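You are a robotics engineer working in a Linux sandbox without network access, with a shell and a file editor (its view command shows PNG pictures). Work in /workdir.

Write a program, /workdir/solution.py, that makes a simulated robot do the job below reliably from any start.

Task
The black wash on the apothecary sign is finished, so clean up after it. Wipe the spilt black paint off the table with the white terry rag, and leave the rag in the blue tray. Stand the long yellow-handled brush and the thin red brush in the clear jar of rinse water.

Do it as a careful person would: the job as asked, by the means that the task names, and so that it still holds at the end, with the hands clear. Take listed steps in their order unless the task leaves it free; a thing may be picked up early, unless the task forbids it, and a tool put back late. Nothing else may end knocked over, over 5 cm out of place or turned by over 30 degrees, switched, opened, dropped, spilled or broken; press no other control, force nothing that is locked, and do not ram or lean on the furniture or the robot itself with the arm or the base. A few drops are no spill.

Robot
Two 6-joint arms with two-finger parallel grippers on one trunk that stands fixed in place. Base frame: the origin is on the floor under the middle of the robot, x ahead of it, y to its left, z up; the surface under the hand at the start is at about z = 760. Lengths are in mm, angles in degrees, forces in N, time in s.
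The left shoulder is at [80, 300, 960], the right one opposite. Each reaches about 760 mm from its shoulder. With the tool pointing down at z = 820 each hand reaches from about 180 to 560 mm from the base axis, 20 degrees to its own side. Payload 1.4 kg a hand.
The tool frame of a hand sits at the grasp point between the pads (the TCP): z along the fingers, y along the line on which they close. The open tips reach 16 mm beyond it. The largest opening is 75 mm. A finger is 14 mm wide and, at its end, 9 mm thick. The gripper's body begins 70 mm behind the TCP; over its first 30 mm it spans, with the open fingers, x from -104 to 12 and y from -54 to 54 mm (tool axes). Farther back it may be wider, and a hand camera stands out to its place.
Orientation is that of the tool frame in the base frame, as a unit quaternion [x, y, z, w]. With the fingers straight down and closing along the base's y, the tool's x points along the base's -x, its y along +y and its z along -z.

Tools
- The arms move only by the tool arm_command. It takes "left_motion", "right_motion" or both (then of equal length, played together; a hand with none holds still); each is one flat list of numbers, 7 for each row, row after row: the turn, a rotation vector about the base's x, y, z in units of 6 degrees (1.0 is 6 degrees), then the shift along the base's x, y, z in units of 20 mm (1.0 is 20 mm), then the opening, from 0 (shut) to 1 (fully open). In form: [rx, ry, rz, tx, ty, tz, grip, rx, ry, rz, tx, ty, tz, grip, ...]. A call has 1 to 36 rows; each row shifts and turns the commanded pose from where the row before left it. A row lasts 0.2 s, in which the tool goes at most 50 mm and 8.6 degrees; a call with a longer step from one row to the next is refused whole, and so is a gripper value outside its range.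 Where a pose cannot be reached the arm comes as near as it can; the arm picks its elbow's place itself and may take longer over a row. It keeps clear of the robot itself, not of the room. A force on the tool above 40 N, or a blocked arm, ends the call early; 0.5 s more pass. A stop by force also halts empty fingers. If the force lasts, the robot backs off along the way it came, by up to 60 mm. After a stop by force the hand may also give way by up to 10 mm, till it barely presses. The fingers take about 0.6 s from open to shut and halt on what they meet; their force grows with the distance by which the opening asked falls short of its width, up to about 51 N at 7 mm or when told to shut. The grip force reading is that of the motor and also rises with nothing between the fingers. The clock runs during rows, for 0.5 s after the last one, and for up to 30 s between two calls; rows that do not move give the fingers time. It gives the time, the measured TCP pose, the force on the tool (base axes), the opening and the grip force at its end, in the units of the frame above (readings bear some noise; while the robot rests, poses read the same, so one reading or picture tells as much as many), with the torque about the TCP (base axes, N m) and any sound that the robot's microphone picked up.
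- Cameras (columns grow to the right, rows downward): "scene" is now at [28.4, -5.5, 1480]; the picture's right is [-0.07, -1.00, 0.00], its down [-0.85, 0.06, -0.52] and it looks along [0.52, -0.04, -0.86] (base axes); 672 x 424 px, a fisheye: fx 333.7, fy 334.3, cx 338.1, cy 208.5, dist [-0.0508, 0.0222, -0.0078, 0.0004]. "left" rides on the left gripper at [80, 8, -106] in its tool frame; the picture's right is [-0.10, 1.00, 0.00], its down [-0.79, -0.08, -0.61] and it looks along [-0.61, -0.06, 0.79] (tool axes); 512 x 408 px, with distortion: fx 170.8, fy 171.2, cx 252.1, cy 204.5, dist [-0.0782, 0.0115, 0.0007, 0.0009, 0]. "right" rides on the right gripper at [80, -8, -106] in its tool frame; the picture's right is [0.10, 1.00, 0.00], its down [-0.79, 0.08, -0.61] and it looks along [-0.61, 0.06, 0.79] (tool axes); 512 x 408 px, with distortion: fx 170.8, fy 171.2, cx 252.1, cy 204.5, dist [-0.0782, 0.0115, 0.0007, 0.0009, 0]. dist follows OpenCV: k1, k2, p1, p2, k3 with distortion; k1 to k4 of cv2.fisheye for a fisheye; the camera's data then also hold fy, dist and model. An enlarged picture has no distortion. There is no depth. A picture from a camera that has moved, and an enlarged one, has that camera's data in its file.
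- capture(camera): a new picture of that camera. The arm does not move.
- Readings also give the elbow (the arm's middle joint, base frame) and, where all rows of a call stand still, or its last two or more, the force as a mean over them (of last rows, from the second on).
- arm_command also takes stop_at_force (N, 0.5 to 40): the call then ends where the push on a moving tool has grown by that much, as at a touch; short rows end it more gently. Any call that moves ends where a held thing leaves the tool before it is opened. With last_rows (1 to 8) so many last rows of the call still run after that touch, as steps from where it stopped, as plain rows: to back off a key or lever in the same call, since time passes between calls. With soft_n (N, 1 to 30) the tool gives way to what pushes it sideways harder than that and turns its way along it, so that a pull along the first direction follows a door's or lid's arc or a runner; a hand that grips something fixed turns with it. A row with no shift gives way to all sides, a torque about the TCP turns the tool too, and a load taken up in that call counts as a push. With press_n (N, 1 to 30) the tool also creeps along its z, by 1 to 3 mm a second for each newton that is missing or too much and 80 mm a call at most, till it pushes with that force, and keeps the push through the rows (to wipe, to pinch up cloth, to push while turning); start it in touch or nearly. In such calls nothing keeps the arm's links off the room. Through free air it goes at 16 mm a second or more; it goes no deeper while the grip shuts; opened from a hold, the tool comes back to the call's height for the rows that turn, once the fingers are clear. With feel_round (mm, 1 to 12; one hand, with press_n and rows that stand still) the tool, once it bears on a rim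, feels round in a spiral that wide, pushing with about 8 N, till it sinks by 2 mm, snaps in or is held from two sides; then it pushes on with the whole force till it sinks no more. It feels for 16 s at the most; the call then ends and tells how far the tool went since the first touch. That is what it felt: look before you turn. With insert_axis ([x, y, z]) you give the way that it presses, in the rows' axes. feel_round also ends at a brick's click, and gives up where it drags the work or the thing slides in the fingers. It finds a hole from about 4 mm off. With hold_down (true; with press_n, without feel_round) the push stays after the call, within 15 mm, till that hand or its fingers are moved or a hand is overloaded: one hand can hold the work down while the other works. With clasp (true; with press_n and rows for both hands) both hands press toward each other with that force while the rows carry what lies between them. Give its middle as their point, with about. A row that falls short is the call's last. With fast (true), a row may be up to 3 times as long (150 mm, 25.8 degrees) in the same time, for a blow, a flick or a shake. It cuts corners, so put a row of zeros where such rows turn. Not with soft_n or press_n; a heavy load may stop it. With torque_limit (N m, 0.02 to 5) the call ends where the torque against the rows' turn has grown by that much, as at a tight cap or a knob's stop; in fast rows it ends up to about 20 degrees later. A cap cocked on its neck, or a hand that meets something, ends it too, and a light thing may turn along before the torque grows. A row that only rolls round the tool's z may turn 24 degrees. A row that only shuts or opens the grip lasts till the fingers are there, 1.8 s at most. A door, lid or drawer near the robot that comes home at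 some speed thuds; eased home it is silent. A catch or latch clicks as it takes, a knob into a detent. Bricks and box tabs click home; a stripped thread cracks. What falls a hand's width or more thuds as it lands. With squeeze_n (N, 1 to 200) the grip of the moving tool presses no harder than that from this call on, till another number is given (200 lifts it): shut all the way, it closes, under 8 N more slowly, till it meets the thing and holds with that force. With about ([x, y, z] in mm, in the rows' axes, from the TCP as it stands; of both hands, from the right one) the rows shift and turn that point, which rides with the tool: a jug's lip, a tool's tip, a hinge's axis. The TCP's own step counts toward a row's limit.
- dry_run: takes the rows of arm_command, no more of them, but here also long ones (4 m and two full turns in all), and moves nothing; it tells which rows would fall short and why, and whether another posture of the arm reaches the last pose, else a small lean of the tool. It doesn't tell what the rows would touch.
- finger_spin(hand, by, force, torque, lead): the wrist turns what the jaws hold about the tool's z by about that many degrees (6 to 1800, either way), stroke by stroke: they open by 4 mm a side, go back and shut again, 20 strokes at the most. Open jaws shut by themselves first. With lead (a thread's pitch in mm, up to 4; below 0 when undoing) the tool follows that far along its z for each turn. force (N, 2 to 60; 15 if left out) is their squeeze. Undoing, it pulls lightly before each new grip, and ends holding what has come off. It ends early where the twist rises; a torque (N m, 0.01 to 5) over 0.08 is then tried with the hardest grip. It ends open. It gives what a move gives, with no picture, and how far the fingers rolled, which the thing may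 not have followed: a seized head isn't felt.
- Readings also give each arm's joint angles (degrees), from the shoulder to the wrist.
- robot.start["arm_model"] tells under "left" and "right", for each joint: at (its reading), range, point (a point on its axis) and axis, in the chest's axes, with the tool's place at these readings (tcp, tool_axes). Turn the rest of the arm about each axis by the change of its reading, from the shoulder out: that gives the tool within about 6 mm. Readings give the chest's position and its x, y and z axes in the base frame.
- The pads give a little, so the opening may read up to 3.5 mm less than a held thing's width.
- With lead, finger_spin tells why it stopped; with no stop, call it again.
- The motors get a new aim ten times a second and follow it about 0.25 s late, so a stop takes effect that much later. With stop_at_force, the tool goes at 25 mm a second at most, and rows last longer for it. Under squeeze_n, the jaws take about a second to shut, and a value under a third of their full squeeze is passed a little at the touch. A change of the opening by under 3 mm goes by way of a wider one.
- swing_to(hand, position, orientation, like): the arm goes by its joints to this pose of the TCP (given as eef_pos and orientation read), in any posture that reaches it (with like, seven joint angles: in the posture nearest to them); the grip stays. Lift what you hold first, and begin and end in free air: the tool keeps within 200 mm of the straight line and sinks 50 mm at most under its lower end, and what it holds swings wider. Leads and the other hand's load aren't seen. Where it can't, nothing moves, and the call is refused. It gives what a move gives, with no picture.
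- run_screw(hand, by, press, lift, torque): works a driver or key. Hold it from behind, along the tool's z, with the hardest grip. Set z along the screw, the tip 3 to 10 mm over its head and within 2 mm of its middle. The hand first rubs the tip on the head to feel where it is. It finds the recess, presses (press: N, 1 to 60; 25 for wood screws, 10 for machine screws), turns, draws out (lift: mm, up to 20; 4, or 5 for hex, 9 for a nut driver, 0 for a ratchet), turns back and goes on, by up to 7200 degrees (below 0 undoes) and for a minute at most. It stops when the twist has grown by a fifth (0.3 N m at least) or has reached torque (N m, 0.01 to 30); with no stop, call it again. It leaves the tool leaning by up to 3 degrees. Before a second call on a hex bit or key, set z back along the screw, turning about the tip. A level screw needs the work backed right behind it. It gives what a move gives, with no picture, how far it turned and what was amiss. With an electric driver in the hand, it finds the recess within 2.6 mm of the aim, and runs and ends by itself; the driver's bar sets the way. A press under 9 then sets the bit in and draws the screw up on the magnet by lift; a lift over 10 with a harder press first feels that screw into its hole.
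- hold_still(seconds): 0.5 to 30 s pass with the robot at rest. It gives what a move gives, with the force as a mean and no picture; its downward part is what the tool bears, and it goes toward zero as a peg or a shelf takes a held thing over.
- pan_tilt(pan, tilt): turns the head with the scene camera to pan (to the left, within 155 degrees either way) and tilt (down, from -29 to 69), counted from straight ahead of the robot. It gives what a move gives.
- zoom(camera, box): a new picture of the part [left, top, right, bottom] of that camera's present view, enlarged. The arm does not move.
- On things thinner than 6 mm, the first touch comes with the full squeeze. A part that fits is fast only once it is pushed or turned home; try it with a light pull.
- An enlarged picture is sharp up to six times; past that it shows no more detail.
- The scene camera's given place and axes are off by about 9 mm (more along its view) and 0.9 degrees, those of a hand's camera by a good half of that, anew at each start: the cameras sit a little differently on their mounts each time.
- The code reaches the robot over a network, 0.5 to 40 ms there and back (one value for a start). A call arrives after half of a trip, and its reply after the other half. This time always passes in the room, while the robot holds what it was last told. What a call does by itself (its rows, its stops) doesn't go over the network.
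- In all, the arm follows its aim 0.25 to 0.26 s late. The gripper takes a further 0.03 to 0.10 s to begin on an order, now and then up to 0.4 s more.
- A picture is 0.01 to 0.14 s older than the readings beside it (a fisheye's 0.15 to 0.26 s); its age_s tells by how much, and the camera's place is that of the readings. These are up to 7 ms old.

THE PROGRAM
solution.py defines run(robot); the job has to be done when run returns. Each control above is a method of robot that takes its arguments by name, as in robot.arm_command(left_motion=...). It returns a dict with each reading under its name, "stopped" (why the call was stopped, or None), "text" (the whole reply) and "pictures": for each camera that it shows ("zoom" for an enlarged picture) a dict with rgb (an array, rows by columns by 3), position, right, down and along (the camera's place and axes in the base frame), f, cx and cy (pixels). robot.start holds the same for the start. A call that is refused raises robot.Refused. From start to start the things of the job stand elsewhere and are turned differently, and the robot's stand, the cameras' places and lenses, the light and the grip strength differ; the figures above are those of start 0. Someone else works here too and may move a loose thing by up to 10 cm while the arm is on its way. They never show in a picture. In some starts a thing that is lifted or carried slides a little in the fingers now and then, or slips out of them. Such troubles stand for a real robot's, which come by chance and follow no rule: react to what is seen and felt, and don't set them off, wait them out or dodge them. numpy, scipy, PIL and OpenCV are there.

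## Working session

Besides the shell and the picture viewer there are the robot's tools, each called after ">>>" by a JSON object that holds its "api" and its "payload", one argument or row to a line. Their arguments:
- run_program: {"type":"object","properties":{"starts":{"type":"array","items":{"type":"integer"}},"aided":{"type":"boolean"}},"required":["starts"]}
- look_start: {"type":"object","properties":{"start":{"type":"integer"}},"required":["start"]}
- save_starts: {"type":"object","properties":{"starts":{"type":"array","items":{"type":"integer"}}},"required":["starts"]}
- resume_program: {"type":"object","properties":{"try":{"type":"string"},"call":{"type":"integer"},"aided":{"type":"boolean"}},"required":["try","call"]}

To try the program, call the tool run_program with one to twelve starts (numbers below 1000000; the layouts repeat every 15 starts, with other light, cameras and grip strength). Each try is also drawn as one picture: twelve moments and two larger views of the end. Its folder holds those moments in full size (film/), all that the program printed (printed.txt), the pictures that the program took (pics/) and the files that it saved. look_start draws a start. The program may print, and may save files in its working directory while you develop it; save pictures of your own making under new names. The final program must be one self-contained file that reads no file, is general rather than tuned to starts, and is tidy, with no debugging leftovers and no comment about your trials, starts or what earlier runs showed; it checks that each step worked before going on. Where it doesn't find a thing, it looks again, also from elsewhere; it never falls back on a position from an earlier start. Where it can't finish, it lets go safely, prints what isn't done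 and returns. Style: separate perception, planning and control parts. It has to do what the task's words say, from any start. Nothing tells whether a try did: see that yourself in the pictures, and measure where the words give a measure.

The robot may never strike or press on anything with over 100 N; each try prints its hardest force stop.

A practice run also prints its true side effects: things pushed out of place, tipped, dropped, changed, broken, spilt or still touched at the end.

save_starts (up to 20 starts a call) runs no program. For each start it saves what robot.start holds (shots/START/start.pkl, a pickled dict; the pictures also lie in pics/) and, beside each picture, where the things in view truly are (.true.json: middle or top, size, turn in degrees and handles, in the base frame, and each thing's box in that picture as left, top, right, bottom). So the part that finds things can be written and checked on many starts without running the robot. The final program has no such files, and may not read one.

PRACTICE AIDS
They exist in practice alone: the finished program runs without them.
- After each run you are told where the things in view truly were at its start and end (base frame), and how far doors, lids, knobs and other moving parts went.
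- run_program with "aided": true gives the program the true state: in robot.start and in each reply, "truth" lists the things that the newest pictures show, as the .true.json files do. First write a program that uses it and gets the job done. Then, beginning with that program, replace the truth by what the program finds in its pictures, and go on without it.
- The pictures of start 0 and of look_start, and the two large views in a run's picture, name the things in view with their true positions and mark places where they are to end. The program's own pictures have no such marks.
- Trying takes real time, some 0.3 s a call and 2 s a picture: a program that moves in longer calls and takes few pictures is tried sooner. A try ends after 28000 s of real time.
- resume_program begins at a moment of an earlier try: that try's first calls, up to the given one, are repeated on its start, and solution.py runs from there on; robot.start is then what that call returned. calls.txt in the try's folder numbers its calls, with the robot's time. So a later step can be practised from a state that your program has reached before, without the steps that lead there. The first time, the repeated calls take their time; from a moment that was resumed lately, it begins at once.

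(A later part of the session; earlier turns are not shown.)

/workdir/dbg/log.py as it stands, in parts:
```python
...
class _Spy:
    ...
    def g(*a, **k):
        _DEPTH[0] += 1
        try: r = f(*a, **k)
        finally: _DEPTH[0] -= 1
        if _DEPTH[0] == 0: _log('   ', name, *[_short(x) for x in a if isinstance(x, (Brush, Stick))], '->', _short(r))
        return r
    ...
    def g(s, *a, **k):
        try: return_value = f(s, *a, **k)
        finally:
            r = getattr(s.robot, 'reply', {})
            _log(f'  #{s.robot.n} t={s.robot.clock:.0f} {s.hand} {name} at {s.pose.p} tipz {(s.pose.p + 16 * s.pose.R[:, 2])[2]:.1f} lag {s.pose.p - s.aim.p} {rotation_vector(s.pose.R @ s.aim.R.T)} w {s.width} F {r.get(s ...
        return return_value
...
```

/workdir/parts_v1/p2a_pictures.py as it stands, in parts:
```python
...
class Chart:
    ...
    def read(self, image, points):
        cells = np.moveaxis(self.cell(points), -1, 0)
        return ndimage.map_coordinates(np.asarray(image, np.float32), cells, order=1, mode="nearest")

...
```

```bash
cd /workdir && cat parts/p4_control.py parts/p5_job.py
```

```text
# ======================================================================================
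# Control: moving the arms and taking pictures
# ======================================================================================

EMPTY_WIDTH = 1.5


class Setback(Exception):
    """Something went other than planned, so it is time to look again."""


class NotFound(Setback):
    """A thing or a way wasn't found; that goes better with the hands empty."""


def between(a, b, share):
    twist = rotation_vector(b.R @ a.R.T)
    return Pose(a.p + share * (b.p - a.p), turn(twist, share * np.linalg.norm(twist)) @ a.R)


def apart(a, b, mm, degrees):
    """The distance between two poses, in steps of so many millimetres or degrees."""
    return max(np.linalg.norm(b.p - a.p) / mm, np.linalg.norm(rotation_vector(b.R @ a.R.T)) / degrees)


class Arm:
    """One arm.

    aim is the pose it was last told, and pose is where its soft joints have got to. held is what the hand
    holds, and in_hand where that is in the tool frame. way_out is the pose in free air to back out to.
    """

    ROWS_PER_CALL = 36

    def __init__(self, robot, hand):
        self.robot, self.hand = robot, hand
        self.note(robot.start)
        self.aim, self.opening = self.pose, min(self.width, FULL_OPENING)
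        self.held = self.in_hand = self.last_held = None
        self.way_out = forward(hand, self.joints - [0, 12, 0, 0, 0, 0])

    def note(self, reply):
        position, orientation = reply[f"{self.hand}_eef_pos"], reply[f"{self.hand}_orientation"]
        self.pose = Pose(np.array(position, float), Rotation.from_quat(orientation).as_matrix())
        self.width = reply[f"{self.hand}_gripper_width"]

    @property
    def joints(self):
        return inverse(self.hand, self.pose, stretch=True)

    @property
    def load(self):
        if self.held is None:
            return None
        return RAG_LOAD if self.held == "rag" else brush_load(self.held, self.in_hand)

    def follow(self, poses):
        """Play one row for each pose."""
        for first in range(0, len(poses), self.ROWS_PER_CALL):
            rows, aim = [], self.aim
            for pose in poses[first:first + self.ROWS_PER_CALL]:
                rows += [*rotation_vector(pose.R @ aim.R.T) / 6, *(pose.p - aim.p) / 20, self.opening / FULL_OPENING]
                aim = pose
            reply = self.robot.arm_command(**{f"{self.hand}_motion": [float(value) for value in rows]})
            self.note(reply)
            self.aim = self.pose if reply["stopped"] else aim
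            if self.held is not None and self.width < EMPTY_WIDTH:
                lost, self.held = self.held, None
                raise Setback(f"the {lost} slipped out of the {self.hand} hand")
            if reply["stopped"]:
                raise Setback(reply["stopped"])

    def glide(self, *corners, mm=15.0):
        """Straight lines through the poses, at so many millimetres a row."""
        poses = [self.aim]
        for corner in corners:
            start, count = poses[-1], int(apart(poses[-1], corner, mm, 5.0)) + 1
            poses += [between(start, corner, (i + 1) / count) for i in range(count)]
        self.follow(poses[1:])

    def travel(self, table, goal, slack=18.0):
        """Go to these joint angles by a route that keeps clear of everything.

        Ending farther off than the joints' slack explains means that rows fell short, so the aim is set anew.
        """
        start = inverse(self.hand, self.aim, stretch=True)
        route = plan_route(table, self.hand, start, goal, max(self.opening, self.width), self.load)
        if route is None:
            raise Setback(f"there is no clear way for the {self.hand} arm")
        self.way_out = None
        mm, degrees = (40.0, 7.5) if self.held is None else (28.0, 6.0)
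        poses = []
        for a, b in zip(route, route[1:]):
            fine = forward(self.hand, np.linspace(a, b, 21))
            pace = max(apart(Pose(*u), Pose(*v), mm, degrees) for u, v in zip(zip(*fine), list(zip(*fine))[1:]))
            count = int(max(20 * pace, np.abs(b - a).max() / degrees)) + 1
            poses += [Pose(*pose) for pose in zip(*forward(self.hand, np.linspace(a, b, count + 1)[1:]))]
        self.follow(poses + poses[-1:])
        if apart(self.pose, self.aim, slack, slack / 3) > 1:
            self.aim = self.pose
            self.glide(poses[-1])

    def park(self, table):
        if np.abs(self.joints - parked(self.hand)).max() > 8:
            self.travel(table, parked(self.hand), slack=7.0)

    def corrected(self, target, gain=1.0):
        """The aim that makes up for how far the hand is from the target."""
        twist = rotation_vector(target.R @ self.pose.R.T)
        return Pose(self.aim.p + gain * (target.p - self.pose.p), turn(twist, gain * np.linalg.norm(twist)) @ self.aim.R)

    def reach(self, target, mm=15.0):
        """Go straight to the target, and make up for the joints' give, except in height."""
        self.glide(target, mm=mm)
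        for _ in range(2):
            level = Pose(np.r_[target.p[:2], self.pose.p[2]], target.R)
            if apart(self.pose, level, 4.0, 2.5) > 1:
                self.glide(self.corrected(level))

    def lower(self, target, beyond, patience=1):
        """Sink toward the target, and up to so far beyond it, till so many steps in a row find the hand held up."""
        step, stalls = 7.0, 0
        while self.pose.p[2] > target.p[2] - beyond + 2 and stalls < patience and self.pose.p[2] - self.aim.p[2] < 40:
            height = self.pose.p[2]
            aim = self.corrected(Pose(np.r_[target.p[:2], height], target.R), 0.5)
            self.follow([shifted(aim, -step * UP)])
            stalls = stalls + 1 if height - self.pose.p[2] < 0.4 * step else 0

    def grip(self, thing, widest, sink=0.0):
        """Shut the fingers, sinking meanwhile; they open again unless they meet something as thin as the thing."""
        before, self.opening = self.opening, 0.0
        self.follow([shifted(self.aim, -share * sink * UP) for share in (0.5, 1, 1, 1, 1)])
        if not EMPTY_WIDTH < self.width < widest:
            self.let_go(before)
            raise Setback(f"the fingers missed the {thing}")
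        self.held = self.last_held = thing

    def let_go(self, opening):
        self.held = self.last_held = None
        self.opening = opening
        self.follow([self.aim] * 4)

    def back_out(self):
        """Rise off whatever the hand touches, and go straight to the way out."""
        if self.way_out is not None:
            goal, self.way_out = self.way_out, None
            rise = np.clip(goal.p[2] - self.aim.p[2], 0, max(self.pose.p[2] - self.aim.p[2], 0) + 20)
            self.glide(*([shifted(self.aim, rise * UP)] if self.pose.p[2] < TABLE_Z + 80 else []), goal, mm=10.0)


class Eyes:
    """Pictures in which the parts that the robot hides are marked."""

    def __init__(self, robot, arms):
        self.robot, self.arms, self.view = robot, arms, None

    def hide_arms(self, picture, loads=True, but=None):
        for arm in self.arms:
            if arm is not but:
                centres, radii = arm_balls(arm.hand, arm.joints, arm.width, arm.load if loads else None)
                picture.hide_balls(centres, radii + 10)
            if arm.held == "rag":
                picture.hide_balls([arm.pose.p - 40 * UP], [85.0])
        return picture

    def turn_head(self, pan, tilt):
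        self.robot.pan_tilt(pan=pan, tilt=tilt)
        self.robot.hold_still(seconds=0.5)

    def overview(self):
        self.view = self.hide_arms(Picture(self.robot.capture(camera="scene")["pictures"]["scene"]))
        return self.view

    def close_up(self, points, border, loads=True):
        """An enlarged picture of the points and of so many pixels round them."""
        uv = self.view.project(np.asarray(points))
        side = min(np.ptp(uv, axis=0).max() + 2 * border, self.view.size.min())
        corner = np.clip((uv.min(0) + uv.max(0) - side) / 2, 0, self.view.size - side)
        box = [int(value) for value in (*corner, *(corner + side))]
        return self.hide_arms(Picture(self.robot.zoom(camera="scene", box=box)["pictures"]["zoom"]), loads)

    def table_views(self):
        """Enlarged pictures of the table's left and right half."""
        self.overview()
        corners = np.array([on_table((x, y)) for x in (200, 760) for y in (-40, 600)])
        return [self.close_up(corners * [1, side, 1], 10) for side in (1, -1)]

    def hand_view(self, arm):
        picture = Picture(self.robot.capture(camera=arm.hand)["pictures"][arm.hand])
        for side in (1, -1):
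            tip = [(x, side * (arm.width / 2 + y), FINGER_TIP + 3) for x in (-12, 11) for y in (-4, 13)]
            root = [(x, side * (arm.width / 2 + y), -75) for x in (-80, 14) for y in (-4, 26)]
            picture.hide(arm.pose.p + np.array(tip + root) @ arm.pose.R.T, 2)
        body = np.array(list(product((-104, 16), (-58, 58), (-66, -100))))
        picture.hide(arm.pose.p + body @ arm.pose.R.T, 2)
        return self.hide_arms(picture, but=arm)


# ======================================================================================
# The job: keeping track of the table
# ======================================================================================

WORK_MIDDLE, WORK_HALF = np.array([470.0, 20.0]), np.array([350.0, 680.0])
HEAD_TURNS = [(0.0, 58.0), (16.0, 48.0), (-16.0, 52.0)]


class Lookout:
    """Keeps what is known of the table up to date."""

    def __init__(self, robot, arms, table):
        self.arms, self.table, self.eyes = arms, table, Eyes(robot, arms)
        self.reference = self.first_ground = self.rag_left_at = None
        self.lifted, self.alarms = [], {}
        self.eyes.turn_head(*HEAD_TURNS[0])

    def step_aside(self, arm, places, radius):
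        """Move an arm that holds something out of the view of these places."""
        sight = np.concatenate([place + radius * heading(np.arange(0, 360, 60.0)) for place in places])
        arm.travel(self.table, plan_wait(self.table, arm.hand, arm.joints, arm.width, arm.load, sight))

    def clear_view(self):
        table = self.table
        for arm in self.arms:
            if arm.held is not None:
                places = [table.jar, table.tray.middle if table.tray and arm.held == "rag" else None]
                self.step_aside(arm, [on_table(WORK_MIDDLE) if p is None else p for p in places], 80)
            else:
                arm.park(table)

    def locate_jar(self, pictures):
        """Find the jar and the brushes that stand in it; nothing changes where it isn't seen."""
        table = self.table
        for guess in jar_guesses(pictures, WORK_MIDDLE, WORK_HALF):
            view = self.eyes.close_up([guess, guess + JAR_HEIGHT * UP], 40)
            jar = fit_jar(view, guess)
            if jar is not None:
                table.standing = {b: s._replace(tip=s.tip + jar - table.jar) for b, s in table.standing.items()}
                table.jar = jar
                self.look_into_jar(view, BRUSHES)
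                return

    def look_into_jar(self, picture, brushes):
        for brush in brushes:
            if brush in self.lifted and all(arm.held is not brush for arm in self.arms):
                if stick := find_standing_brush(picture, brush, self.table.jar):
                    self.table.standing[brush] = stick

    def take_stock(self, pictures):
        """Find in the pictures whatever isn't known yet."""
        table, area, held = self.table, (pictures, WORK_MIDDLE, WORK_HALF), [arm.held for arm in self.arms]
        unknown = [brush for brush in BRUSHES if not table.knows(brush) and brush not in held]
        if table.jar is None:
            self.locate_jar(pictures)
        else:
            for picture in pictures:
                self.look_into_jar(picture, unknown)
        table.tray = table.tray or find_tray(*area)
        table.spill = table.spill or find_spill(*area, table.jar)
        if table.rag is None and "rag" not in held:
            table.rag = table.tray and find_rag_at_tray(pictures, table.tray, table.jar)
            table.rag = table.rag or find_rag(*area, table.jar, self.rag_left_at, self.first_ground)
        for brush in unknown:
            lying, standing = find_lying_brush(*area, brush), table.standing.get(brush)
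            if lying and (standing is None or lying.match > max(standing.match, 0.93)):
                table.lying[brush] = lying
                table.standing.pop(brush, None)

    def survey(self):
        """Look over the whole table afresh."""
        table = self.table
        self.clear_view()
        table.forget()
        pictures = self.eyes.table_views()
        self.reference, table.eye = self.eyes.view, self.eyes.view.eye
        self.take_stock(pictures)
        flat = [brush_points(*item) for item in table.lying.items()] + [p.points for p in (table.spill, table.rag) if p]
        table.ground = map_ground(pictures, WORK_MIDDLE, WORK_HALF, table.jar, np.concatenate(flat + [np.zeros((0, 3))]))
        self.first_ground = self.first_ground or table.ground

    def other_views(self):
        """Pictures of the table with the head turned, and then from the free hands."""
        for head_turn in HEAD_TURNS[1:]:
            self.eyes.turn_head(*head_turn)
            yield self.eyes.table_views()
        for arm in self.arms:
            for q in plan_lookouts(self.table, arm.hand) if all(a.held is None for a in self.arms) else ():
                arm.opening = FULL_OPENING
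                arm.travel(self.table, q)
                pictures = [self.eyes.hand_view(arm)]
                arm.park(self.table)
                yield pictures

    def require(self, *things):
        """Make sure that the things are known, looking from elsewhere for those that aren't."""
        if all(map(self.table.knows, things)):
            return
        try:
            for pictures in self.other_views():
                self.take_stock(pictures)
                if all(map(self.table.knows, things)):
                    return
        finally:
            self.eyes.turn_head(*HEAD_TURNS[0])
            self.reference = self.eyes.overview()
        raise NotFound(f"the {next(thing for thing in things if not self.table.knows(thing))} isn't to be seen")

    def expect_unmoved(self, *things):
        """Compare with the last survey; an alarm isn't raised twice over a thing that proved to be in its place."""
        view = self.eyes.overview()
        for thing in filter(self.table.knows, things):
            points = outline(self.table, thing)
            proved = np.linalg.norm(points.mean(0) - self.alarms.get(thing, np.inf)) < 5
            if not proved and has_moved(self.reference, view, points):
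                self.alarms[thing] = points.mean(0)
                raise Setback(f"the {thing} has moved")

    def look_at_hold(self, arm):
        points = np.r_[brush_points(arm.held, in_base_frame(arm.in_hand, arm.pose)), [self.table.jar]]
        return find_carried_brush(self.eyes.close_up(points, 30, loads=False), arm.held, arm.in_hand, arm.pose)

    def look_at_spill(self, arm):
        spill = self.table.spill
        self.step_aside(arm, [spill.middle], 55)
        return find_residue(self.eyes.close_up(spill.points, 35), spill)


# ======================================================================================
# The job: its steps
# ======================================================================================

TRIES_PER_STEP, MOST_ROUNDS, CLOSING_ROUNDS = 7, 36, 4

Step = namedtuple("Step", "words thing is_done do")


class Job:
    def __init__(self, robot):
        self.robot, self.table = robot, Table()
        self.arms = {hand: Arm(robot, hand) for hand in HANDS}
        self.lookout = Lookout(robot, list(self.arms.values()), self.table)
        self.wiped, self.missed_pinches = False, 0
        self.residue = self.last_stroke = self.last_hover = None
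        self.steps = [Step("wipe the spilt paint off the table", "rag", lambda: self.wiped, self.wipe),
                      Step("leave the rag in the tray", "rag", self.is_stowed, self.stow_rag)]
        self.steps += [Step(f"stand the {brush} in the jar", brush, partial(self.is_standing, brush),
                            partial(self.put_in_jar, brush)) for brush in BRUSHES]

    def is_stowed(self):
        return self.busy_arm("rag") is None and is_in_tray(self.table.rag, self.table.tray)

    def is_standing(self, brush):
        return brush in self.table.standing

    def busy_arm(self, thing=None):
        return next((arm for arm in self.arms.values() if arm.held is not None and thing in (None, arm.held)), None)

    def work(self):
        """Take the first unfinished step, over and over, till each is done or has had its tries."""
        tries, in_doubt, put_down = Counter(), True, False
        for rounds_left in range(MOST_ROUNDS, 0, -1):
            try:
                if in_doubt:
                    self.recover()
                if in_doubt or self.busy_arm() is None:
                    self.lookout.survey()
                in_doubt, arm = False, self.busy_arm()
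                steps = [step for step in self.steps if not step.is_done() and tries[step.words] < TRIES_PER_STEP]
                step = steps[0] if steps and rounds_left > CLOSING_ROUNDS else None
                if arm is not None and (put_down or step is None or step.thing != arm.held):
                    self.lay_down(arm)
                elif step is None:
                    return
                else:
                    tries[step.words] += 1
                    step.do()
                put_down = False
            except (Setback, self.robot.Refused) as trouble:
                print(f"Looking again: {trouble}")
                in_doubt, put_down = True, isinstance(trouble, NotFound)

    def recover(self):
        """Back out into free air, and see where the jar is before going any farther."""
        if self.last_hover is not None:
            self.table.mishaps.append(self.last_hover)
            self.last_hover = None
        for arm in self.arms.values():
            if arm.last_held == "rag":
                self.lookout.rag_left_at, arm.last_held = arm.pose.p, arm.held
            arm.back_out()
        self.lookout.locate_jar(self.lookout.eyes.table_views())

    def approach(self, move, opening=None):
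        if move.cost == np.inf:
            raise NotFound("no hand can get there")
        arm = self.arms[move.hand]
        if opening is not None:
            arm.opening = opening
        self.last_hover = (move.hand, inverse(move.hand, move.hover))
        arm.travel(self.table, self.last_hover[1])
        arm.way_out = move.hover
        return arm

    def lay_down(self, arm, move=None):
        """Lay what the hand holds on the bare table."""
        if arm.held == "rag":
            move = plan_wipe(self.table, arm.hand, self.table.spill, None)[0]
            self.lookout.rag_left_at = self.table.spill.middle
        elif move is None:
            move = plan_lay(self.table, arm.hand, arm.held, arm.in_hand, resting_places(self.table, arm.held))
        self.approach(move)
        self.lookout.expect_unmoved("jar", "tray")
        arm.glide(shifted(move.pose, 25 * UP), mm=10.0)
        arm.lower(move.pose, 14)
        arm.let_go(BRUSH_OPENING)
        arm.back_out()

    # ---------------------------------------------------------------- the rag

    def take_rag(self):
        self.lookout.require("rag")
        move = min((plan_pinch(self.table, hand) for hand in HANDS), key=lambda option: option.cost)
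        arm = self.approach(move, RAG_OPENING)
        self.lookout.expect_unmoved("rag", "jar")
        arm.glide(shifted(move.pose, 30 * UP))
        self.missed_pinches += 1
        arm.lower(move.pose, 16, patience=1 + self.missed_pinches)
        arm.in_hand = (self.table.rag.middle - move.pose.p) @ move.pose.R
        arm.grip("rag", 45.0)
        self.missed_pinches, self.table.rag = 0, None
        arm.back_out()
        return arm

    def wipe(self):
        """One round of strokes over what is left of the paint, and a look at the result."""
        self.lookout.require("jar", "spill")
        arm = self.busy_arm("rag") or self.take_rag()
        move, strokes = plan_wipe(self.table, arm.hand, self.residue or self.table.spill, self.last_stroke)
        self.approach(move)
        self.lookout.expect_unmoved("jar", "tray")
        arm.glide(shifted(move.pose, 30 * UP))
        arm.lower(move.pose, 18, patience=2)
        pressed, self.last_stroke = arm.aim, unit(strokes[1] - strokes[0])
        arm.glide(*[shifted(pressed, stroke) for stroke in strokes], pressed, mm=12.0)
        arm.back_out()
        self.residue = self.lookout.look_at_spill(arm)
        self.wiped = self.residue is None

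    def stow_rag(self):
        self.lookout.require("jar", "tray")
        if self.is_stowed():
            return
        arm = self.busy_arm("rag") or self.take_rag()
        move = plan_stow(self.table, arm.hand, arm.in_hand)
        self.approach(move)
        self.lookout.expect_unmoved("jar", "tray")
        arm.reach(shifted(move.pose, 45 * UP), mm=10.0)
        arm.lower(move.pose, 0)
        arm.let_go(RAG_RELEASE)
        self.lookout.rag_left_at = arm.pose.p
        arm.back_out()

    # ---------------------------------------------------------------- the brushes

    def put_in_jar(self, brush):
        arm, relay = self.busy_arm(brush), None
        self.lookout.require("jar", *([brush] if arm is None else []))
        if self.is_standing(brush):
            return
        if arm is None:
            move, relay = plan_brush(self.table, brush, self.table.lying[brush])
            arm = self.take_brush(brush, move)
        if relay is None:
            self.stand_brush(arm)
        else:
            self.lay_down(arm, relay)

    def take_brush(self, brush, move):
        stick = self.table.lying[brush]
        arm = self.approach(move, BRUSH_OPENING)
        self.lookout.expect_unmoved(brush, "jar")
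        place = stick.tip + dot(move.pose.p - stick.tip, stick.pointing) * stick.pointing
        handle = find_handle(self.lookout.eyes.hand_view(arm), brush, stick, place)
        if handle is None:
            raise Setback(f"the {brush} isn't under the hand")
        swivel = turn(UP, azimuth(handle[1]) - azimuth(stick.pointing))
        grasp = Pose(handle[0] + swivel @ (move.pose.p - place), swivel @ move.pose.R)
        arm.way_out = shifted(backed_off(grasp, 55), 20 * UP)
        arm.glide(shifted(grasp, 35 * UP), shifted(grasp, 20 * UP))
        arm.lower(grasp, 16)
        arm.in_hand = in_tool_frame(stick, move.pose)
        arm.grip(brush, 16.0, sink=BRUSH_OPENING / 2 * abs(grasp.R[2, 1]))
        del self.table.lying[brush]
        self.lookout.lifted.append(brush)
        arm.back_out()
        return arm

    def hold_over_jar(self, arm):
        """Bring the brush upright over the jar, see how it is held, and return the Move that stands it inside."""
        brush = arm.held
        move = plan_stand(self.table, arm.hand, brush, arm.in_hand)
        for _ in range(3):
            self.approach(move)
            held = self.lookout.look_at_hold(arm)
            if held is None:
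                raise NotFound(f"the {brush} isn't seen in the hand")
            arm.in_hand = held
            move = plan_stand(self.table, arm.hand, brush, held, arm.pose)
            if move.cost < np.inf and apart(arm.pose, move.hover, 60.0, 20.0) < 1:
                return move
        raise NotFound(f"the {brush} doesn't keep still in the hand")

    def stand_brush(self, arm):
        brush, jar = arm.held, self.table.jar
        move = self.hold_over_jar(arm)
        self.lookout.expect_unmoved("jar")
        arm.way_out = move.hover
        arm.reach(move.hover)
        arm.glide(between(move.hover, move.pose, 0.4), mm=10.0)
        self.lookout.expect_unmoved("jar")
        held = self.lookout.look_at_hold(arm) or arm.in_hand
        if np.linalg.norm((in_base_frame(held, arm.pose).tip - jar)[:2]) > JAR_RIM_RADIUS - 4:
            arm.in_hand = held
            raise Setback(f"the {brush} has missed the jar's mouth")
        arm.reach(between(move.hover, move.pose, 0.8), mm=10.0)
        arm.lower(move.pose, 0)
        arm.let_go(brush.release)
        self.table.standing[brush] = in_base_frame(arm.in_hand, move.pose)
        arm.way_out = plan_withdrawal(arm.aim)
        arm.back_out()


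def run(robot):
    job = Job(robot)
    job.work()
    undone = [step.words for step in job.steps if not step.is_done()]
    print("Not done: " + "; ".join(undone) + "." if undone else "All done.")
```

View /workdir/runs/013_start1/film.png

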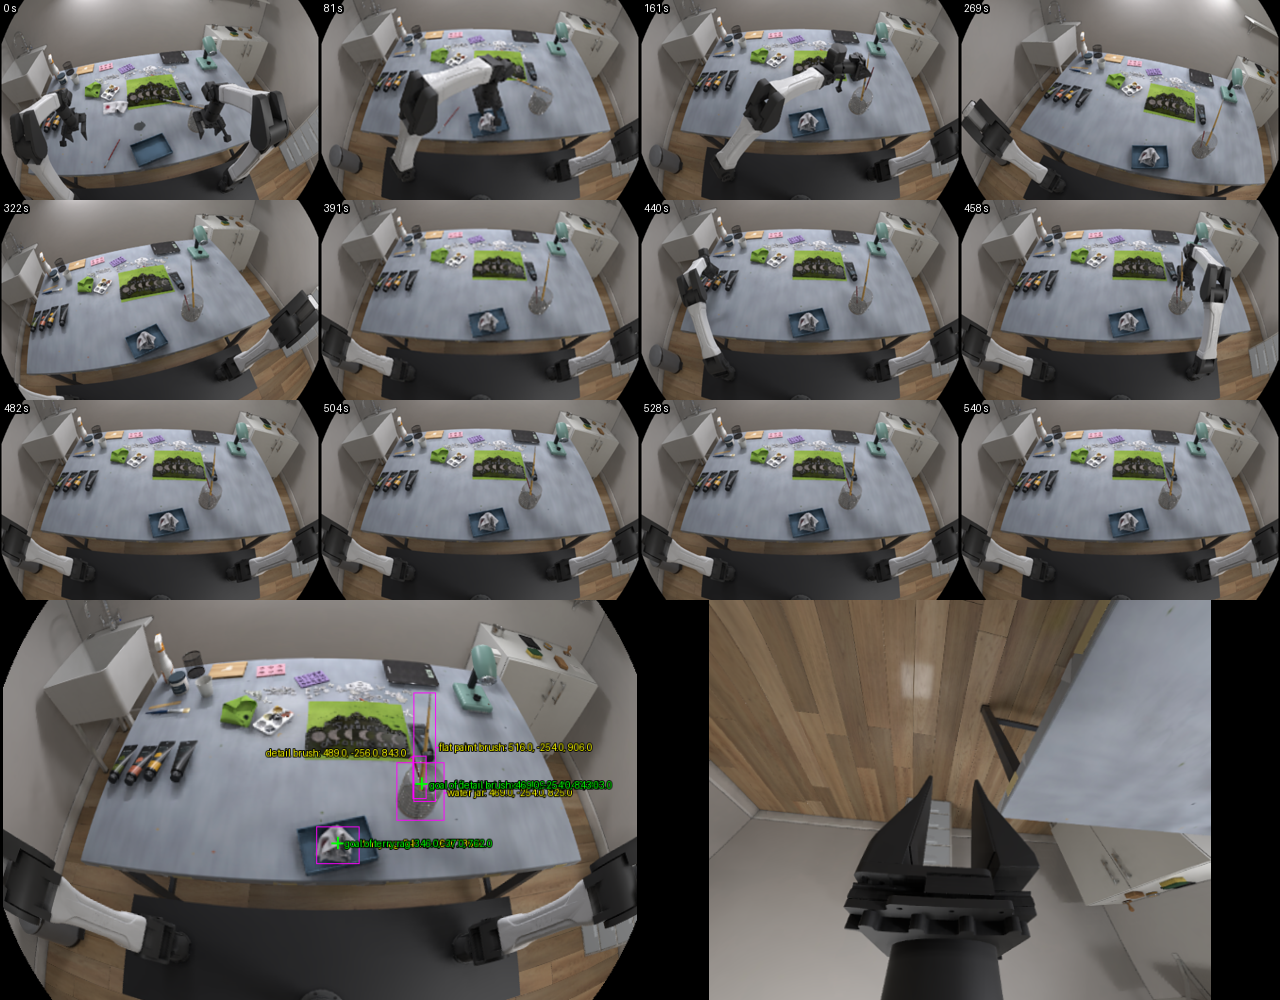

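```bash
cd /workdir && grep -n "fit_jar\|jar_guesses\|find_standing\|find_lying\|== survey" runs/013_start1/log.txt | head -70 | cut -c1-220; cat dbg/log.py | head -90; cat dev.py; cat brief.sh
```

```text
14:    jar_guesses -> [[ 423. -285.  760.]]
16:    fit_jar -> [ 424. -307.  760.]
18:== survey
27:    jar_guesses -> [[ 423. -306.  760.]]
29:    fit_jar -> [ 431. -311.  760.]
35:    find_lying_brush yellow brush -> Stick(tip [ 648.  -149.1  767. ] dir [47.6 87.9  0. ] az 62 scale 0.98 match 0.98)
36:    find_lying_brush red brush -> Stick(tip [274.7 210.8 763. ] dir [-84.3  53.8  -0. ] az 147 scale 1.0 match 0.99)
112:== survey
119:    jar_guesses -> [[ 423. -306.  760.], [ 678. -210.  760.]]
121:    fit_jar -> [ 431. -311.  760.]
125:    find_lying_brush yellow brush -> Stick(tip [ 648.1 -149.1  767. ] dir [47.6 87.9  0. ] az 62 scale 0.98 match 0.98)
126:    find_lying_brush red brush -> Stick(tip [274.6 210.9 763. ] dir [-84.3  53.8  -0. ] az 147 scale 1.0 match 0.99)
178:== survey
185:    jar_guesses -> [[ 420. -303.  760.], [ 678. -210.  760.]]
187:    fit_jar -> [ 431. -311.  760.]
189:    find_standing_brush yellow brush -> Stick(tip [ 383. -299.  765.] dir [-57.7   9.6 -81.1] az 171 scale 1.0 match 0.95)
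192:    find_lying_brush yellow brush -> None
193:    find_lying_brush red brush -> Stick(tip [274.7 210.9 763. ] dir [-84.3  53.8  -0. ] az 147 scale 1.0 match 0.99)
254:== survey
261:    jar_guesses -> [[ 420. -303.  760.], [ 678. -213.  760.]]
263:    fit_jar -> None
265:    fit_jar -> [ 669. -203.  760.]
267:    find_standing_brush yellow brush -> None
268:    find_standing_brush red brush -> None
271:    find_lying_brush yellow brush -> None
272:    find_lying_brush red brush -> Stick(tip [ 398.1 -301.4  763. ] dir [-98.4  18.1  -0. ] az 170 scale 0.96 match 0.90)
278:    find_standing_brush yellow brush -> None
280:    find_standing_brush yellow brush -> None
281:    find_lying_brush yellow brush -> None
286:    find_standing_brush yellow brush -> None
288:    find_standing_brush yellow brush -> None
289:    find_lying_brush yellow brush -> None
297:    find_standing_brush yellow brush -> None
298:    find_lying_brush yellow brush -> None
305:    find_standing_brush yellow brush -> None
306:    find_lying_brush yellow brush -> None
314:    find_standing_brush yellow brush -> None
315:    find_lying_brush yellow brush -> None
322:    find_standing_brush yellow brush -> None
323:    find_lying_brush yellow brush -> Stick(tip [ 686.4 -391.   767. ] dir [-95.3  30.3  -0. ] az 162 scale 0.96 match 0.87)
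334:    jar_guesses -> [[ 420. -303.  760.], [ 675. -213.  760.]]
336:    fit_jar -> None
338:    fit_jar -> [ 669. -203.  760.]
340:    find_standing_brush yellow brush -> None
341:    find_standing_brush red brush -> None
342:== survey
347:    jar_guesses -> [[ 420. -303.  760.], [ 675. -213.  760.]]
349:    fit_jar -> None
351:    fit_jar -> [ 669. -203.  760.]
353:    find_standing_brush yellow brush -> None
354:    find_standing_brush red brush -> None
357:    find_lying_brush yellow brush -> None
358:    find_lying_brush red brush -> Stick(tip [ 614.  -341.4  763. ] dir [ 98.3 -18.3   0. ] az -11 scale 0.96 match 0.89)
364:    find_standing_brush yellow brush -> None
366:    find_standing_brush yellow brush -> None
367:    find_lying_brush yellow brush -> None
372:    find_standing_brush yellow brush -> None
374:    find_standing_brush yellow brush -> None
375:    find_lying_brush yellow brush -> None
383:    find_standing_brush yellow brush -> None
384:    find_lying_brush yellow brush -> Stick(tip [841.3 748.6 767. ] dir [84.5 53.4  0. ] az 32 scale 1.0 match 0.85)
395:    jar_guesses -> [[ 420. -303.  760.], [ 675. -213.  760.]]
397:    fit_jar -> None
399:    fit_jar -> [ 669. -203.  760.]
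401:    find_standing_brush yellow brush -> None
402:    find_standing_brush red brush -> None
403:== survey
408:    jar_guesses -> [[ 420. -303.  760.], [ 675. -213.  760.]]
410:    fit_jar -> None
412:    fit_jar -> [ 669. -203.  760.]

# ---- development logging ----
import time as _time, pickle as _pickle, traceback as _tb
np.set_printoptions(precision=1, suppress=True, linewidth=200)
_LOG = open('log.txt', 'w')
def _log(*a):
    print(*a, file=_LOG); _LOG.flush()
_NAMES = ('terry rag', 'flat paint brush', 'detail brush', 'water jar', 'sorting tray')
class _Spy:
    def __init__(s, robot):
        s._r = robot; s.start = robot.start; s.Refused = robot.Refused; s.n = 0; s.last = {}; s.clock = 0
    def __getattr__(s, name):
        f = getattr(s._r, name)
        def call(**k):
            r = f(**k); s.n += 1; s.clock = r.get('clock', s.clock)
            if name in ('capture', 'zoom'):
                _log(f'  #{s.n} {name} {k}')
            if r.get('stopped'): _log(f'  #{s.n} STOPPED', r['stopped'])
            for l in r['text'].split('\n'):
                if not l.startswith(('left', 'right', 'chest', 'head', 'clock')) and name == 'arm_command' and l.strip(): _log('     text:', l[:200])
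            for t in r.get('truth', []) or []:
                if t['name'] in _NAMES and 'centre' in t:
                    d = {k: t[k] for k in t if k in ('centre', 'yaw', 'tilt', 'foot_top_z', 'corners', 'top_z')}
                    if s.last.get(t['name']) != d: _log('     truth', t['name'], d)
                    s.last[t['name']] = d
            s.reply = r
            return r
        return call
def _short(v):
    if isinstance(v, Move):
        if v.hand is None or not np.isfinite(v.cost): return 'NO_MOVE'
        return f'Move({v.hand} cost {v.cost:.2f} p {v.pose.p} q {inverse(v.hand, v.pose)})'
    if isinstance(v, Patch): return f'Patch({v.middle} az {azimuth(v.axis):.0f} n {len(v.points)})'
    if isinstance(v, Stick): return f'Stick(tip {v.tip} dir {v.pointing * 100} az {azimuth(v.pointing):.0f} scale {v.scale} match {v.match:.2f})'
    if isinstance(v, Brush): return v.name
    if isinstance(v, Pose): return f'Pose({v.p})'
    if isinstance(v, Places): return f'Places({len(v.tips)})'
    if isinstance(v, (Picture, Table, Chart, Job, Eyes)): return '.'
    if isinstance(v, Arm): return v.hand
    if isinstance(v, np.ndarray): return str(v) if v.size < 8 else f'array{v.shape}'
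    if isinstance(v, (list, tuple)): return '[' + ', '.join(_short(x) for x in v[:4]) + ']'
    return str(v)[:80]
_DEPTH = [0]
def _wrap(f, name):
    def g(*a, **k):
        _DEPTH[0] += 1
        try: r = f(*a, **k)
        finally: _DEPTH[0] -= 1
        if _DEPTH[0] == 0: _log('   ', name, *[_short(x) for x in a if isinstance(x, (Brush, Stick))], '->', _short(r))
        return r
    return g
for _n in list(globals()):
    if (_n.startswith(('find_', 'plan_', 'fit_')) or _n in ('has_moved', 'jar_guesses', 'resting_places')) and _n not in ('plan_withdrawal',): globals()[_n] = _wrap(globals()[_n], _n)
def _wrap_arm(name):
    f = getattr(Arm, name)
    def g(s, *a, **k):
        try: return_value = f(s, *a, **k)
        finally:
            r = getattr(s.robot, 'reply', {})
            _log(f'  #{s.robot.n} t={s.robot.clock:.0f} {s.hand} {name} at {s.pose.p} tipz {(s.pose.p + 16 * s.pose.R[:, 2])[2]:.1f} lag {s.pose.p - s.aim.p} {rotation_vector(s.pose.R @ s.aim.R.T)} w {s.width} F {r.get(s.hand + "_force")}')
        return return_value
    setattr(Arm, name, g)
for _n in ('glide', 'travel', 'lower', 'grip', 'let_go'): _wrap_arm(_n)
def _wrap_job(name, Job):
    f = getattr(Job, name)
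    def g(s, *a, **k):
        _log('==', name, *[_short(x) for x in a])
        try: return f(s, *a, **k)
        except Setback as e:
            _log('!! setback in', name, e); raise
    setattr(Job, name, g)
for _c in (Job, Lookout):
    for _n in [n for n in vars(_c) if not n.startswith('_') and callable(getattr(_c, n)) and n not in ('is_stowed', 'is_standing', 'busy_arm', 'approach', 'clear_view', 'take_stock', 'require', 'expect_unmoved', 'other_views')]: _wrap_job(_n, _c)
_run = run
def run(robot):
    spy = _Spy(robot)
    try: _run(spy)
    except Exception: _log(_tb.format_exc()); raise
    print('clock', spy.clock, 'calls', spy.n)
import glob, json, pickle, os, sys, time
from PIL import Image
for f in sorted(glob.glob('/workdir/parts/p*.py')): exec(compile(open(f).read(), f, 'exec'))
np.set_printoptions(precision=1, suppress=True, linewidth=170)
def data(path):
    d = json.load(open(path[:-4] + '.json')); d['rgb'] = np.array(Image.open(path).convert('RGB')); return d
def pic(path): return Picture(data(path))
def flip(a): return np.ascontiguousarray(a[::-1, ::-1])
def gray(a, lo, hi): return np.repeat((255 * ramp(flip(np.asarray(a, float)), lo, hi)).astype(np.uint8)[..., None], 3, -1)
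def rel(c):
    g = c.shade - (c.red + c.blue) / 3
    return flip(np.clip((np.exp(np.stack([g + c.red, g, g + c.blue], -1)) * 1.1 - .1) * 150 * c.seen[..., None], 0, 255).astype(np.uint8))
def px(c, p):
    r, k = c.cell(np.asarray(p, float)); return int(c.seen.shape[1] - 1 - k), int(c.seen.shape[0] - 1 - r)
def tile(ims, cols, out='view/a.png'):
    H = max(i.shape[0] for i in ims); W = max(i.shape[1] for i in ims)
    m = np.zeros((H * ((len(ims) + cols - 1) // cols), W * cols, 3), np.uint8)
    for k, i in enumerate(ims): m[(k // cols) * H:(k // cols) * H + i.shape[0], (k % cols) * W:(k % cols) * W + i.shape[1]] = i
    Image.fromarray(m).save(out)
def truth(i):
    T = {}
    for c in ('scene', 'left', 'right'):
        for t in json.load(open(f'/workdir/shots/{i % 15}/pics/000_{c}.true.json'))['things']:
            if 'centre' in t: T.setdefault(t['name'], t)
    return T
#!/bin/bash
# brief log: steps, plans, contacts, setbacks
for d in "$@"; do echo "### $d"; grep -E '^==|^!!|STOPPED|lower|grip|let_go|has_moved -> True|find_(resid|carried|standing|rag_at)|plan_(pinch|brush|stow|lay)|Error|Traceback' $d/log.txt | grep -vE '^== (locate_jar|step_aside|look_at|hold_over|put_in)|NO_MOVE|rag_at_tray -> None' | sed -E 's/ F \[.*//; s/Stick\(tip [^>]*->/->/; s/ +/ /g' | cut -c1-170; done
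```

```bash
cd /workdir && sed -n 250,275p runs/013_start1/log.txt | cut -c1-200; ls runs/013_start1/pics | head -60 | tr '\n' ' '
```

```text
     truth flat paint brush {'centre': [483.0, -317.0, 907.0], 'yaw': 177.0, 'tilt': 74, 'foot_top_z': [762.0, 1052.0]}
     truth water jar {'centre': [436.0, -307.0, 825.0], 'yaw': -91.0, 'tilt': 0, 'foot_top_z': [760.0, 890.0]}
     truth detail brush {'centre': [440.0, -281.0, 850.0], 'yaw': -113.0, 'tilt': 108, 'foot_top_z': [763.0, 936.0]}
  #119 t=173 left glide at [ 437.4 -238.   921.9] tipz 921.8 lag [ -0.7  -0.4 -10.6] [0.9 1.  0.2] w 21.9 F [4.5, -5.4, -2.5]
== survey
    plan_route -> array(3, 6)
  #121 t=182 left travel at [ 87.2 608.4 948.1] tipz 932.3 lag [ 0.5  3.1 -0.4] [ 0.  -0.4  0.2] w 21.9 F [0.5, 3.8, 0.5]
  #122 capture {'camera': 'scene'}
  #123 zoom {'camera': 'scene', 'box': [102, 92, 366, 356]}
  #124 zoom {'camera': 'scene', 'box': [309, 92, 573, 356]}
== locate_jar [., .]
    jar_guesses -> [[ 420. -303.  760.], [ 678. -213.  760.]]
  #125 zoom {'camera': 'scene', 'box': [409, 161, 517, 268]}
    fit_jar -> None
  #126 zoom {'camera': 'scene', 'box': [358, 79, 470, 191]}
    fit_jar -> [ 669. -203.  760.]
== look_into_jar . [yellow brush, red brush]
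    find_standing_brush yellow brush -> None
    find_standing_brush red brush -> None
    find_tray -> [[335.4 -37.6 760. ], [ 0.2 -1.   0. ]]
    find_rag_at_tray -> Patch([333.1 -33.8 760. ] az -31 n 2847)
    find_lying_brush yellow brush -> None
    find_lying_brush red brush -> Stick(tip [ 398.1 -301.4  763. ] dir [-98.4  18.1  -0. ] az 170 scale 0.96 match 0.90)
== put_in_jar yellow brush
  #129 capture {'camera': 'scene'}
  #130 zoom {'camera': 'scene', 'box': [139, 130, 432, 424]}
000_left.json 000_left.png 000_right.json 000_right.png 000_scene.json 000_scene.png 006_scene.json 006_scene.png 007_zoom.json 007_zoom.png 008_zoom.json 008_zoom.png 009_zoom.json 009_zoom.png 013_scene.json 013_scene.png 014_zoom.json 014_zoom.png 015_zoom.json 015_zoom.png 016_zoom.json 016_zoom.png 019_scene.json 019_scene.png 033_scene.json 033_scene.png 050_zoom.json 050_zoom.png 052_scene.json 052_scene.png 068_scene.json 068_scene.png 069_zoom.json 069_zoom.png 070_zoom.json 070_zoom.png 071_zoom.json 071_zoom.png 074_scene.json 074_scene.png 075_right.json 075_right.png 086_zoom.json 086_zoom.png 087_scene.json 087_scene.png 090_scene.json 090_scene.png 091_zoom.json 091_zoom.png 104_scene.json 104_scene.png 105_zoom.json 105_zoom.png 106_zoom.json 106_zoom.png 107_zoom.json 107_zoom.png 110_scene.json 110_scene.png 
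```

```bash
cd /workdir && ls runs/013_start1/pics/*zoom.png | sed -n 14,30p | xargs -n1 basename | tr '\n' ' '; cat mont.py; sed -n 140,150p runs/013_start1/calls.txt | cut -c1-150
```

```text
106_zoom.png 107_zoom.png 122_zoom.png 127_zoom.png 144_zoom.png 145_zoom.png 146_zoom.png 147_zoom.png 151_zoom.png 152_zoom.png 156_zoom.png 157_zoom.png 176_zoom.png 177_zoom.png 178_zoom.png 179_zoom.png 181_zoom.png import sys
from PIL import Image, ImageDraw
def mont(out,files,cols=3,w=None):
    ims=[Image.open(f).convert('RGB') for f in files]
    if w: ims=[i.resize((w,int(i.height*w/i.width)),Image.LANCZOS) for i in ims]
    W=max(i.width for i in ims);H=max(i.height for i in ims)
    rows=(len(ims)+cols-1)//cols
    m=Image.new('RGB',(W*cols,H*rows))
    for k,i in enumerate(ims):
        m.paste(i,((k%cols)*W,(k//cols)*H))
        ImageDraw.Draw(m).text(((k%cols)*W+3,(k//cols)*H+3),'/'.join(files[k].split('/')[-3:]).replace('/pics','').replace('.png',''),fill=(255,0,255))
    m.save(out)
if __name__=='__main__':
    mont(sys.argv[1],sys.argv[4:],int(sys.argv[2]),int(sys.argv[3]) or None)
140 208.0 s arm_command
141 208.0 s capture
142 212.2 s arm_command
143 216.1 s arm_command
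144 216.1 s capture
145 218.6 s arm_command
146 224.6 s arm_command
147 224.6 s capture
148 228.8 s arm_command
149 232.7 s pan_tilt
150 233.7 s hold_still
```

```bash
cd /workdir && python3 mont.py view/a.png 3 440 runs/013_start1/pics/{107,146,147}_zoom.png
```

```text
(no output)
```

View /workdir/view/a.png

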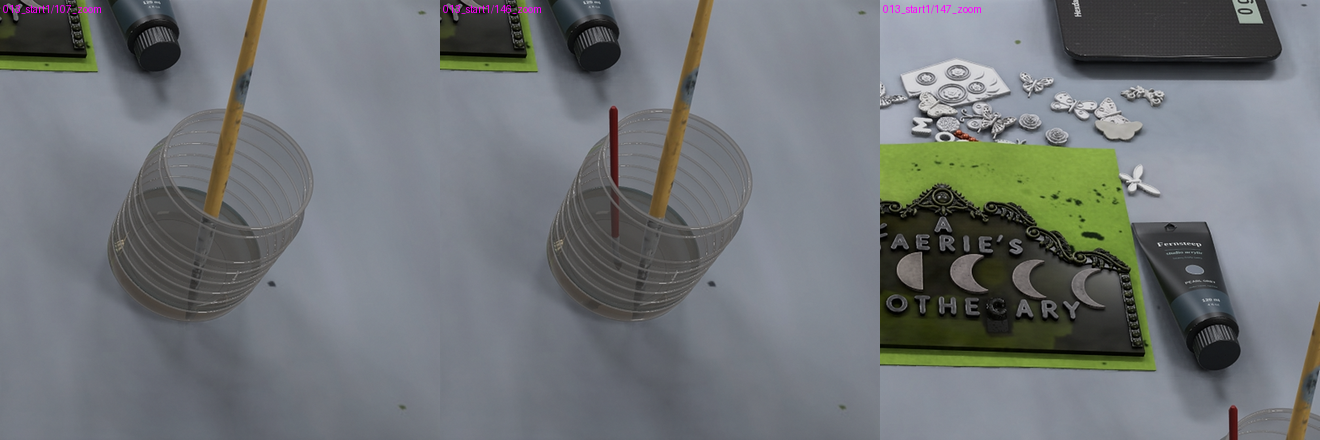

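```bash
cd /workdir && cat > t16.py <<'EOF'
# collect all jar close-ups from logs
import glob, re, os, pickle, numpy as np
out=[]
for d in sorted(glob.glob('runs/0*_start*')):
    if not os.path.exists(d+'/log.txt'): continue
    zooms=sorted(glob.glob(d+'/pics/*_zoom.png'), key=lambda f:int(os.path.basename(f).split('_')[0]))
    L=open(d+'/log.txt').read().split('\n')
    nz=sum(1 for l in L if re.match(r'\s+#\d+ zoom',l))
    off=len(zooms)-nz
    k=-1+off; guesses=[]; gi=0; truth=None; recs=[]
    for l in L:
        if re.match(r'\s+#\d+ zoom',l): k+=1
        m=re.search(r"truth water jar \{'centre': \[([^\]]*)\]",l)
        if m: truth=np.array([float(x) for x in m.group(1).split(',')])
        if 'jar_guesses ->' in l:
            guesses=[np.array([float(x) for x in g.split()]) for g in re.findall(r'\[([-\d\. ]+)\]',l)]; gi=0
        if 'fit_jar ->' in l and gi<len(guesses) and 0<=k<len(zooms):
            recs.append((zooms[k],guesses[gi],truth)); gi+=1
    print(d,len(zooms),nz,len(recs))
    out+=recs
pickle.dump(out,open('view/jars.pkl','wb'))
print(len(out))
EOF
python3 t16.py | tail -40; grep -h "find_lying_brush" runs/01*/log.txt | grep -v None | sed -E 's/.*find_lying_brush (\w+).*match ([0-9.]+).*/\1 \2/' | sort | uniq -c | tr '\n' ';'
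```

```text
runs/010_start6 13 13 3
runs/010_start7 4 4 1
runs/011_start13 18 18 4
runs/011_start7 13 13 3
runs/012_start12 53 53 16
runs/012_start3 23 23 6
runs/012_start7 20 20 5
runs/013_start0 31 31 8
runs/013_start1 130 130 43
runs/013_start2 24 24 6
runs/013_start4 21 21 5
runs/013_start5 20 20 5
runs/013_start6 26 26 7
112
      1 red 0.86;      8 red 0.88;      6 red 0.89;      4 red 0.90;      1 red 0.91;      1 red 0.94;      1 red 0.97;      5 red 0.98;     37 red 0.99;      2 red 1.00;      2 yellow 0.85;      1 yellow 0.86;     11 yellow 0.87;      7 yellow 0.88;      4 yellow 0.97;     10 yellow 0.98;      2 yellow 0.99;      8 yellow 1.00;
```

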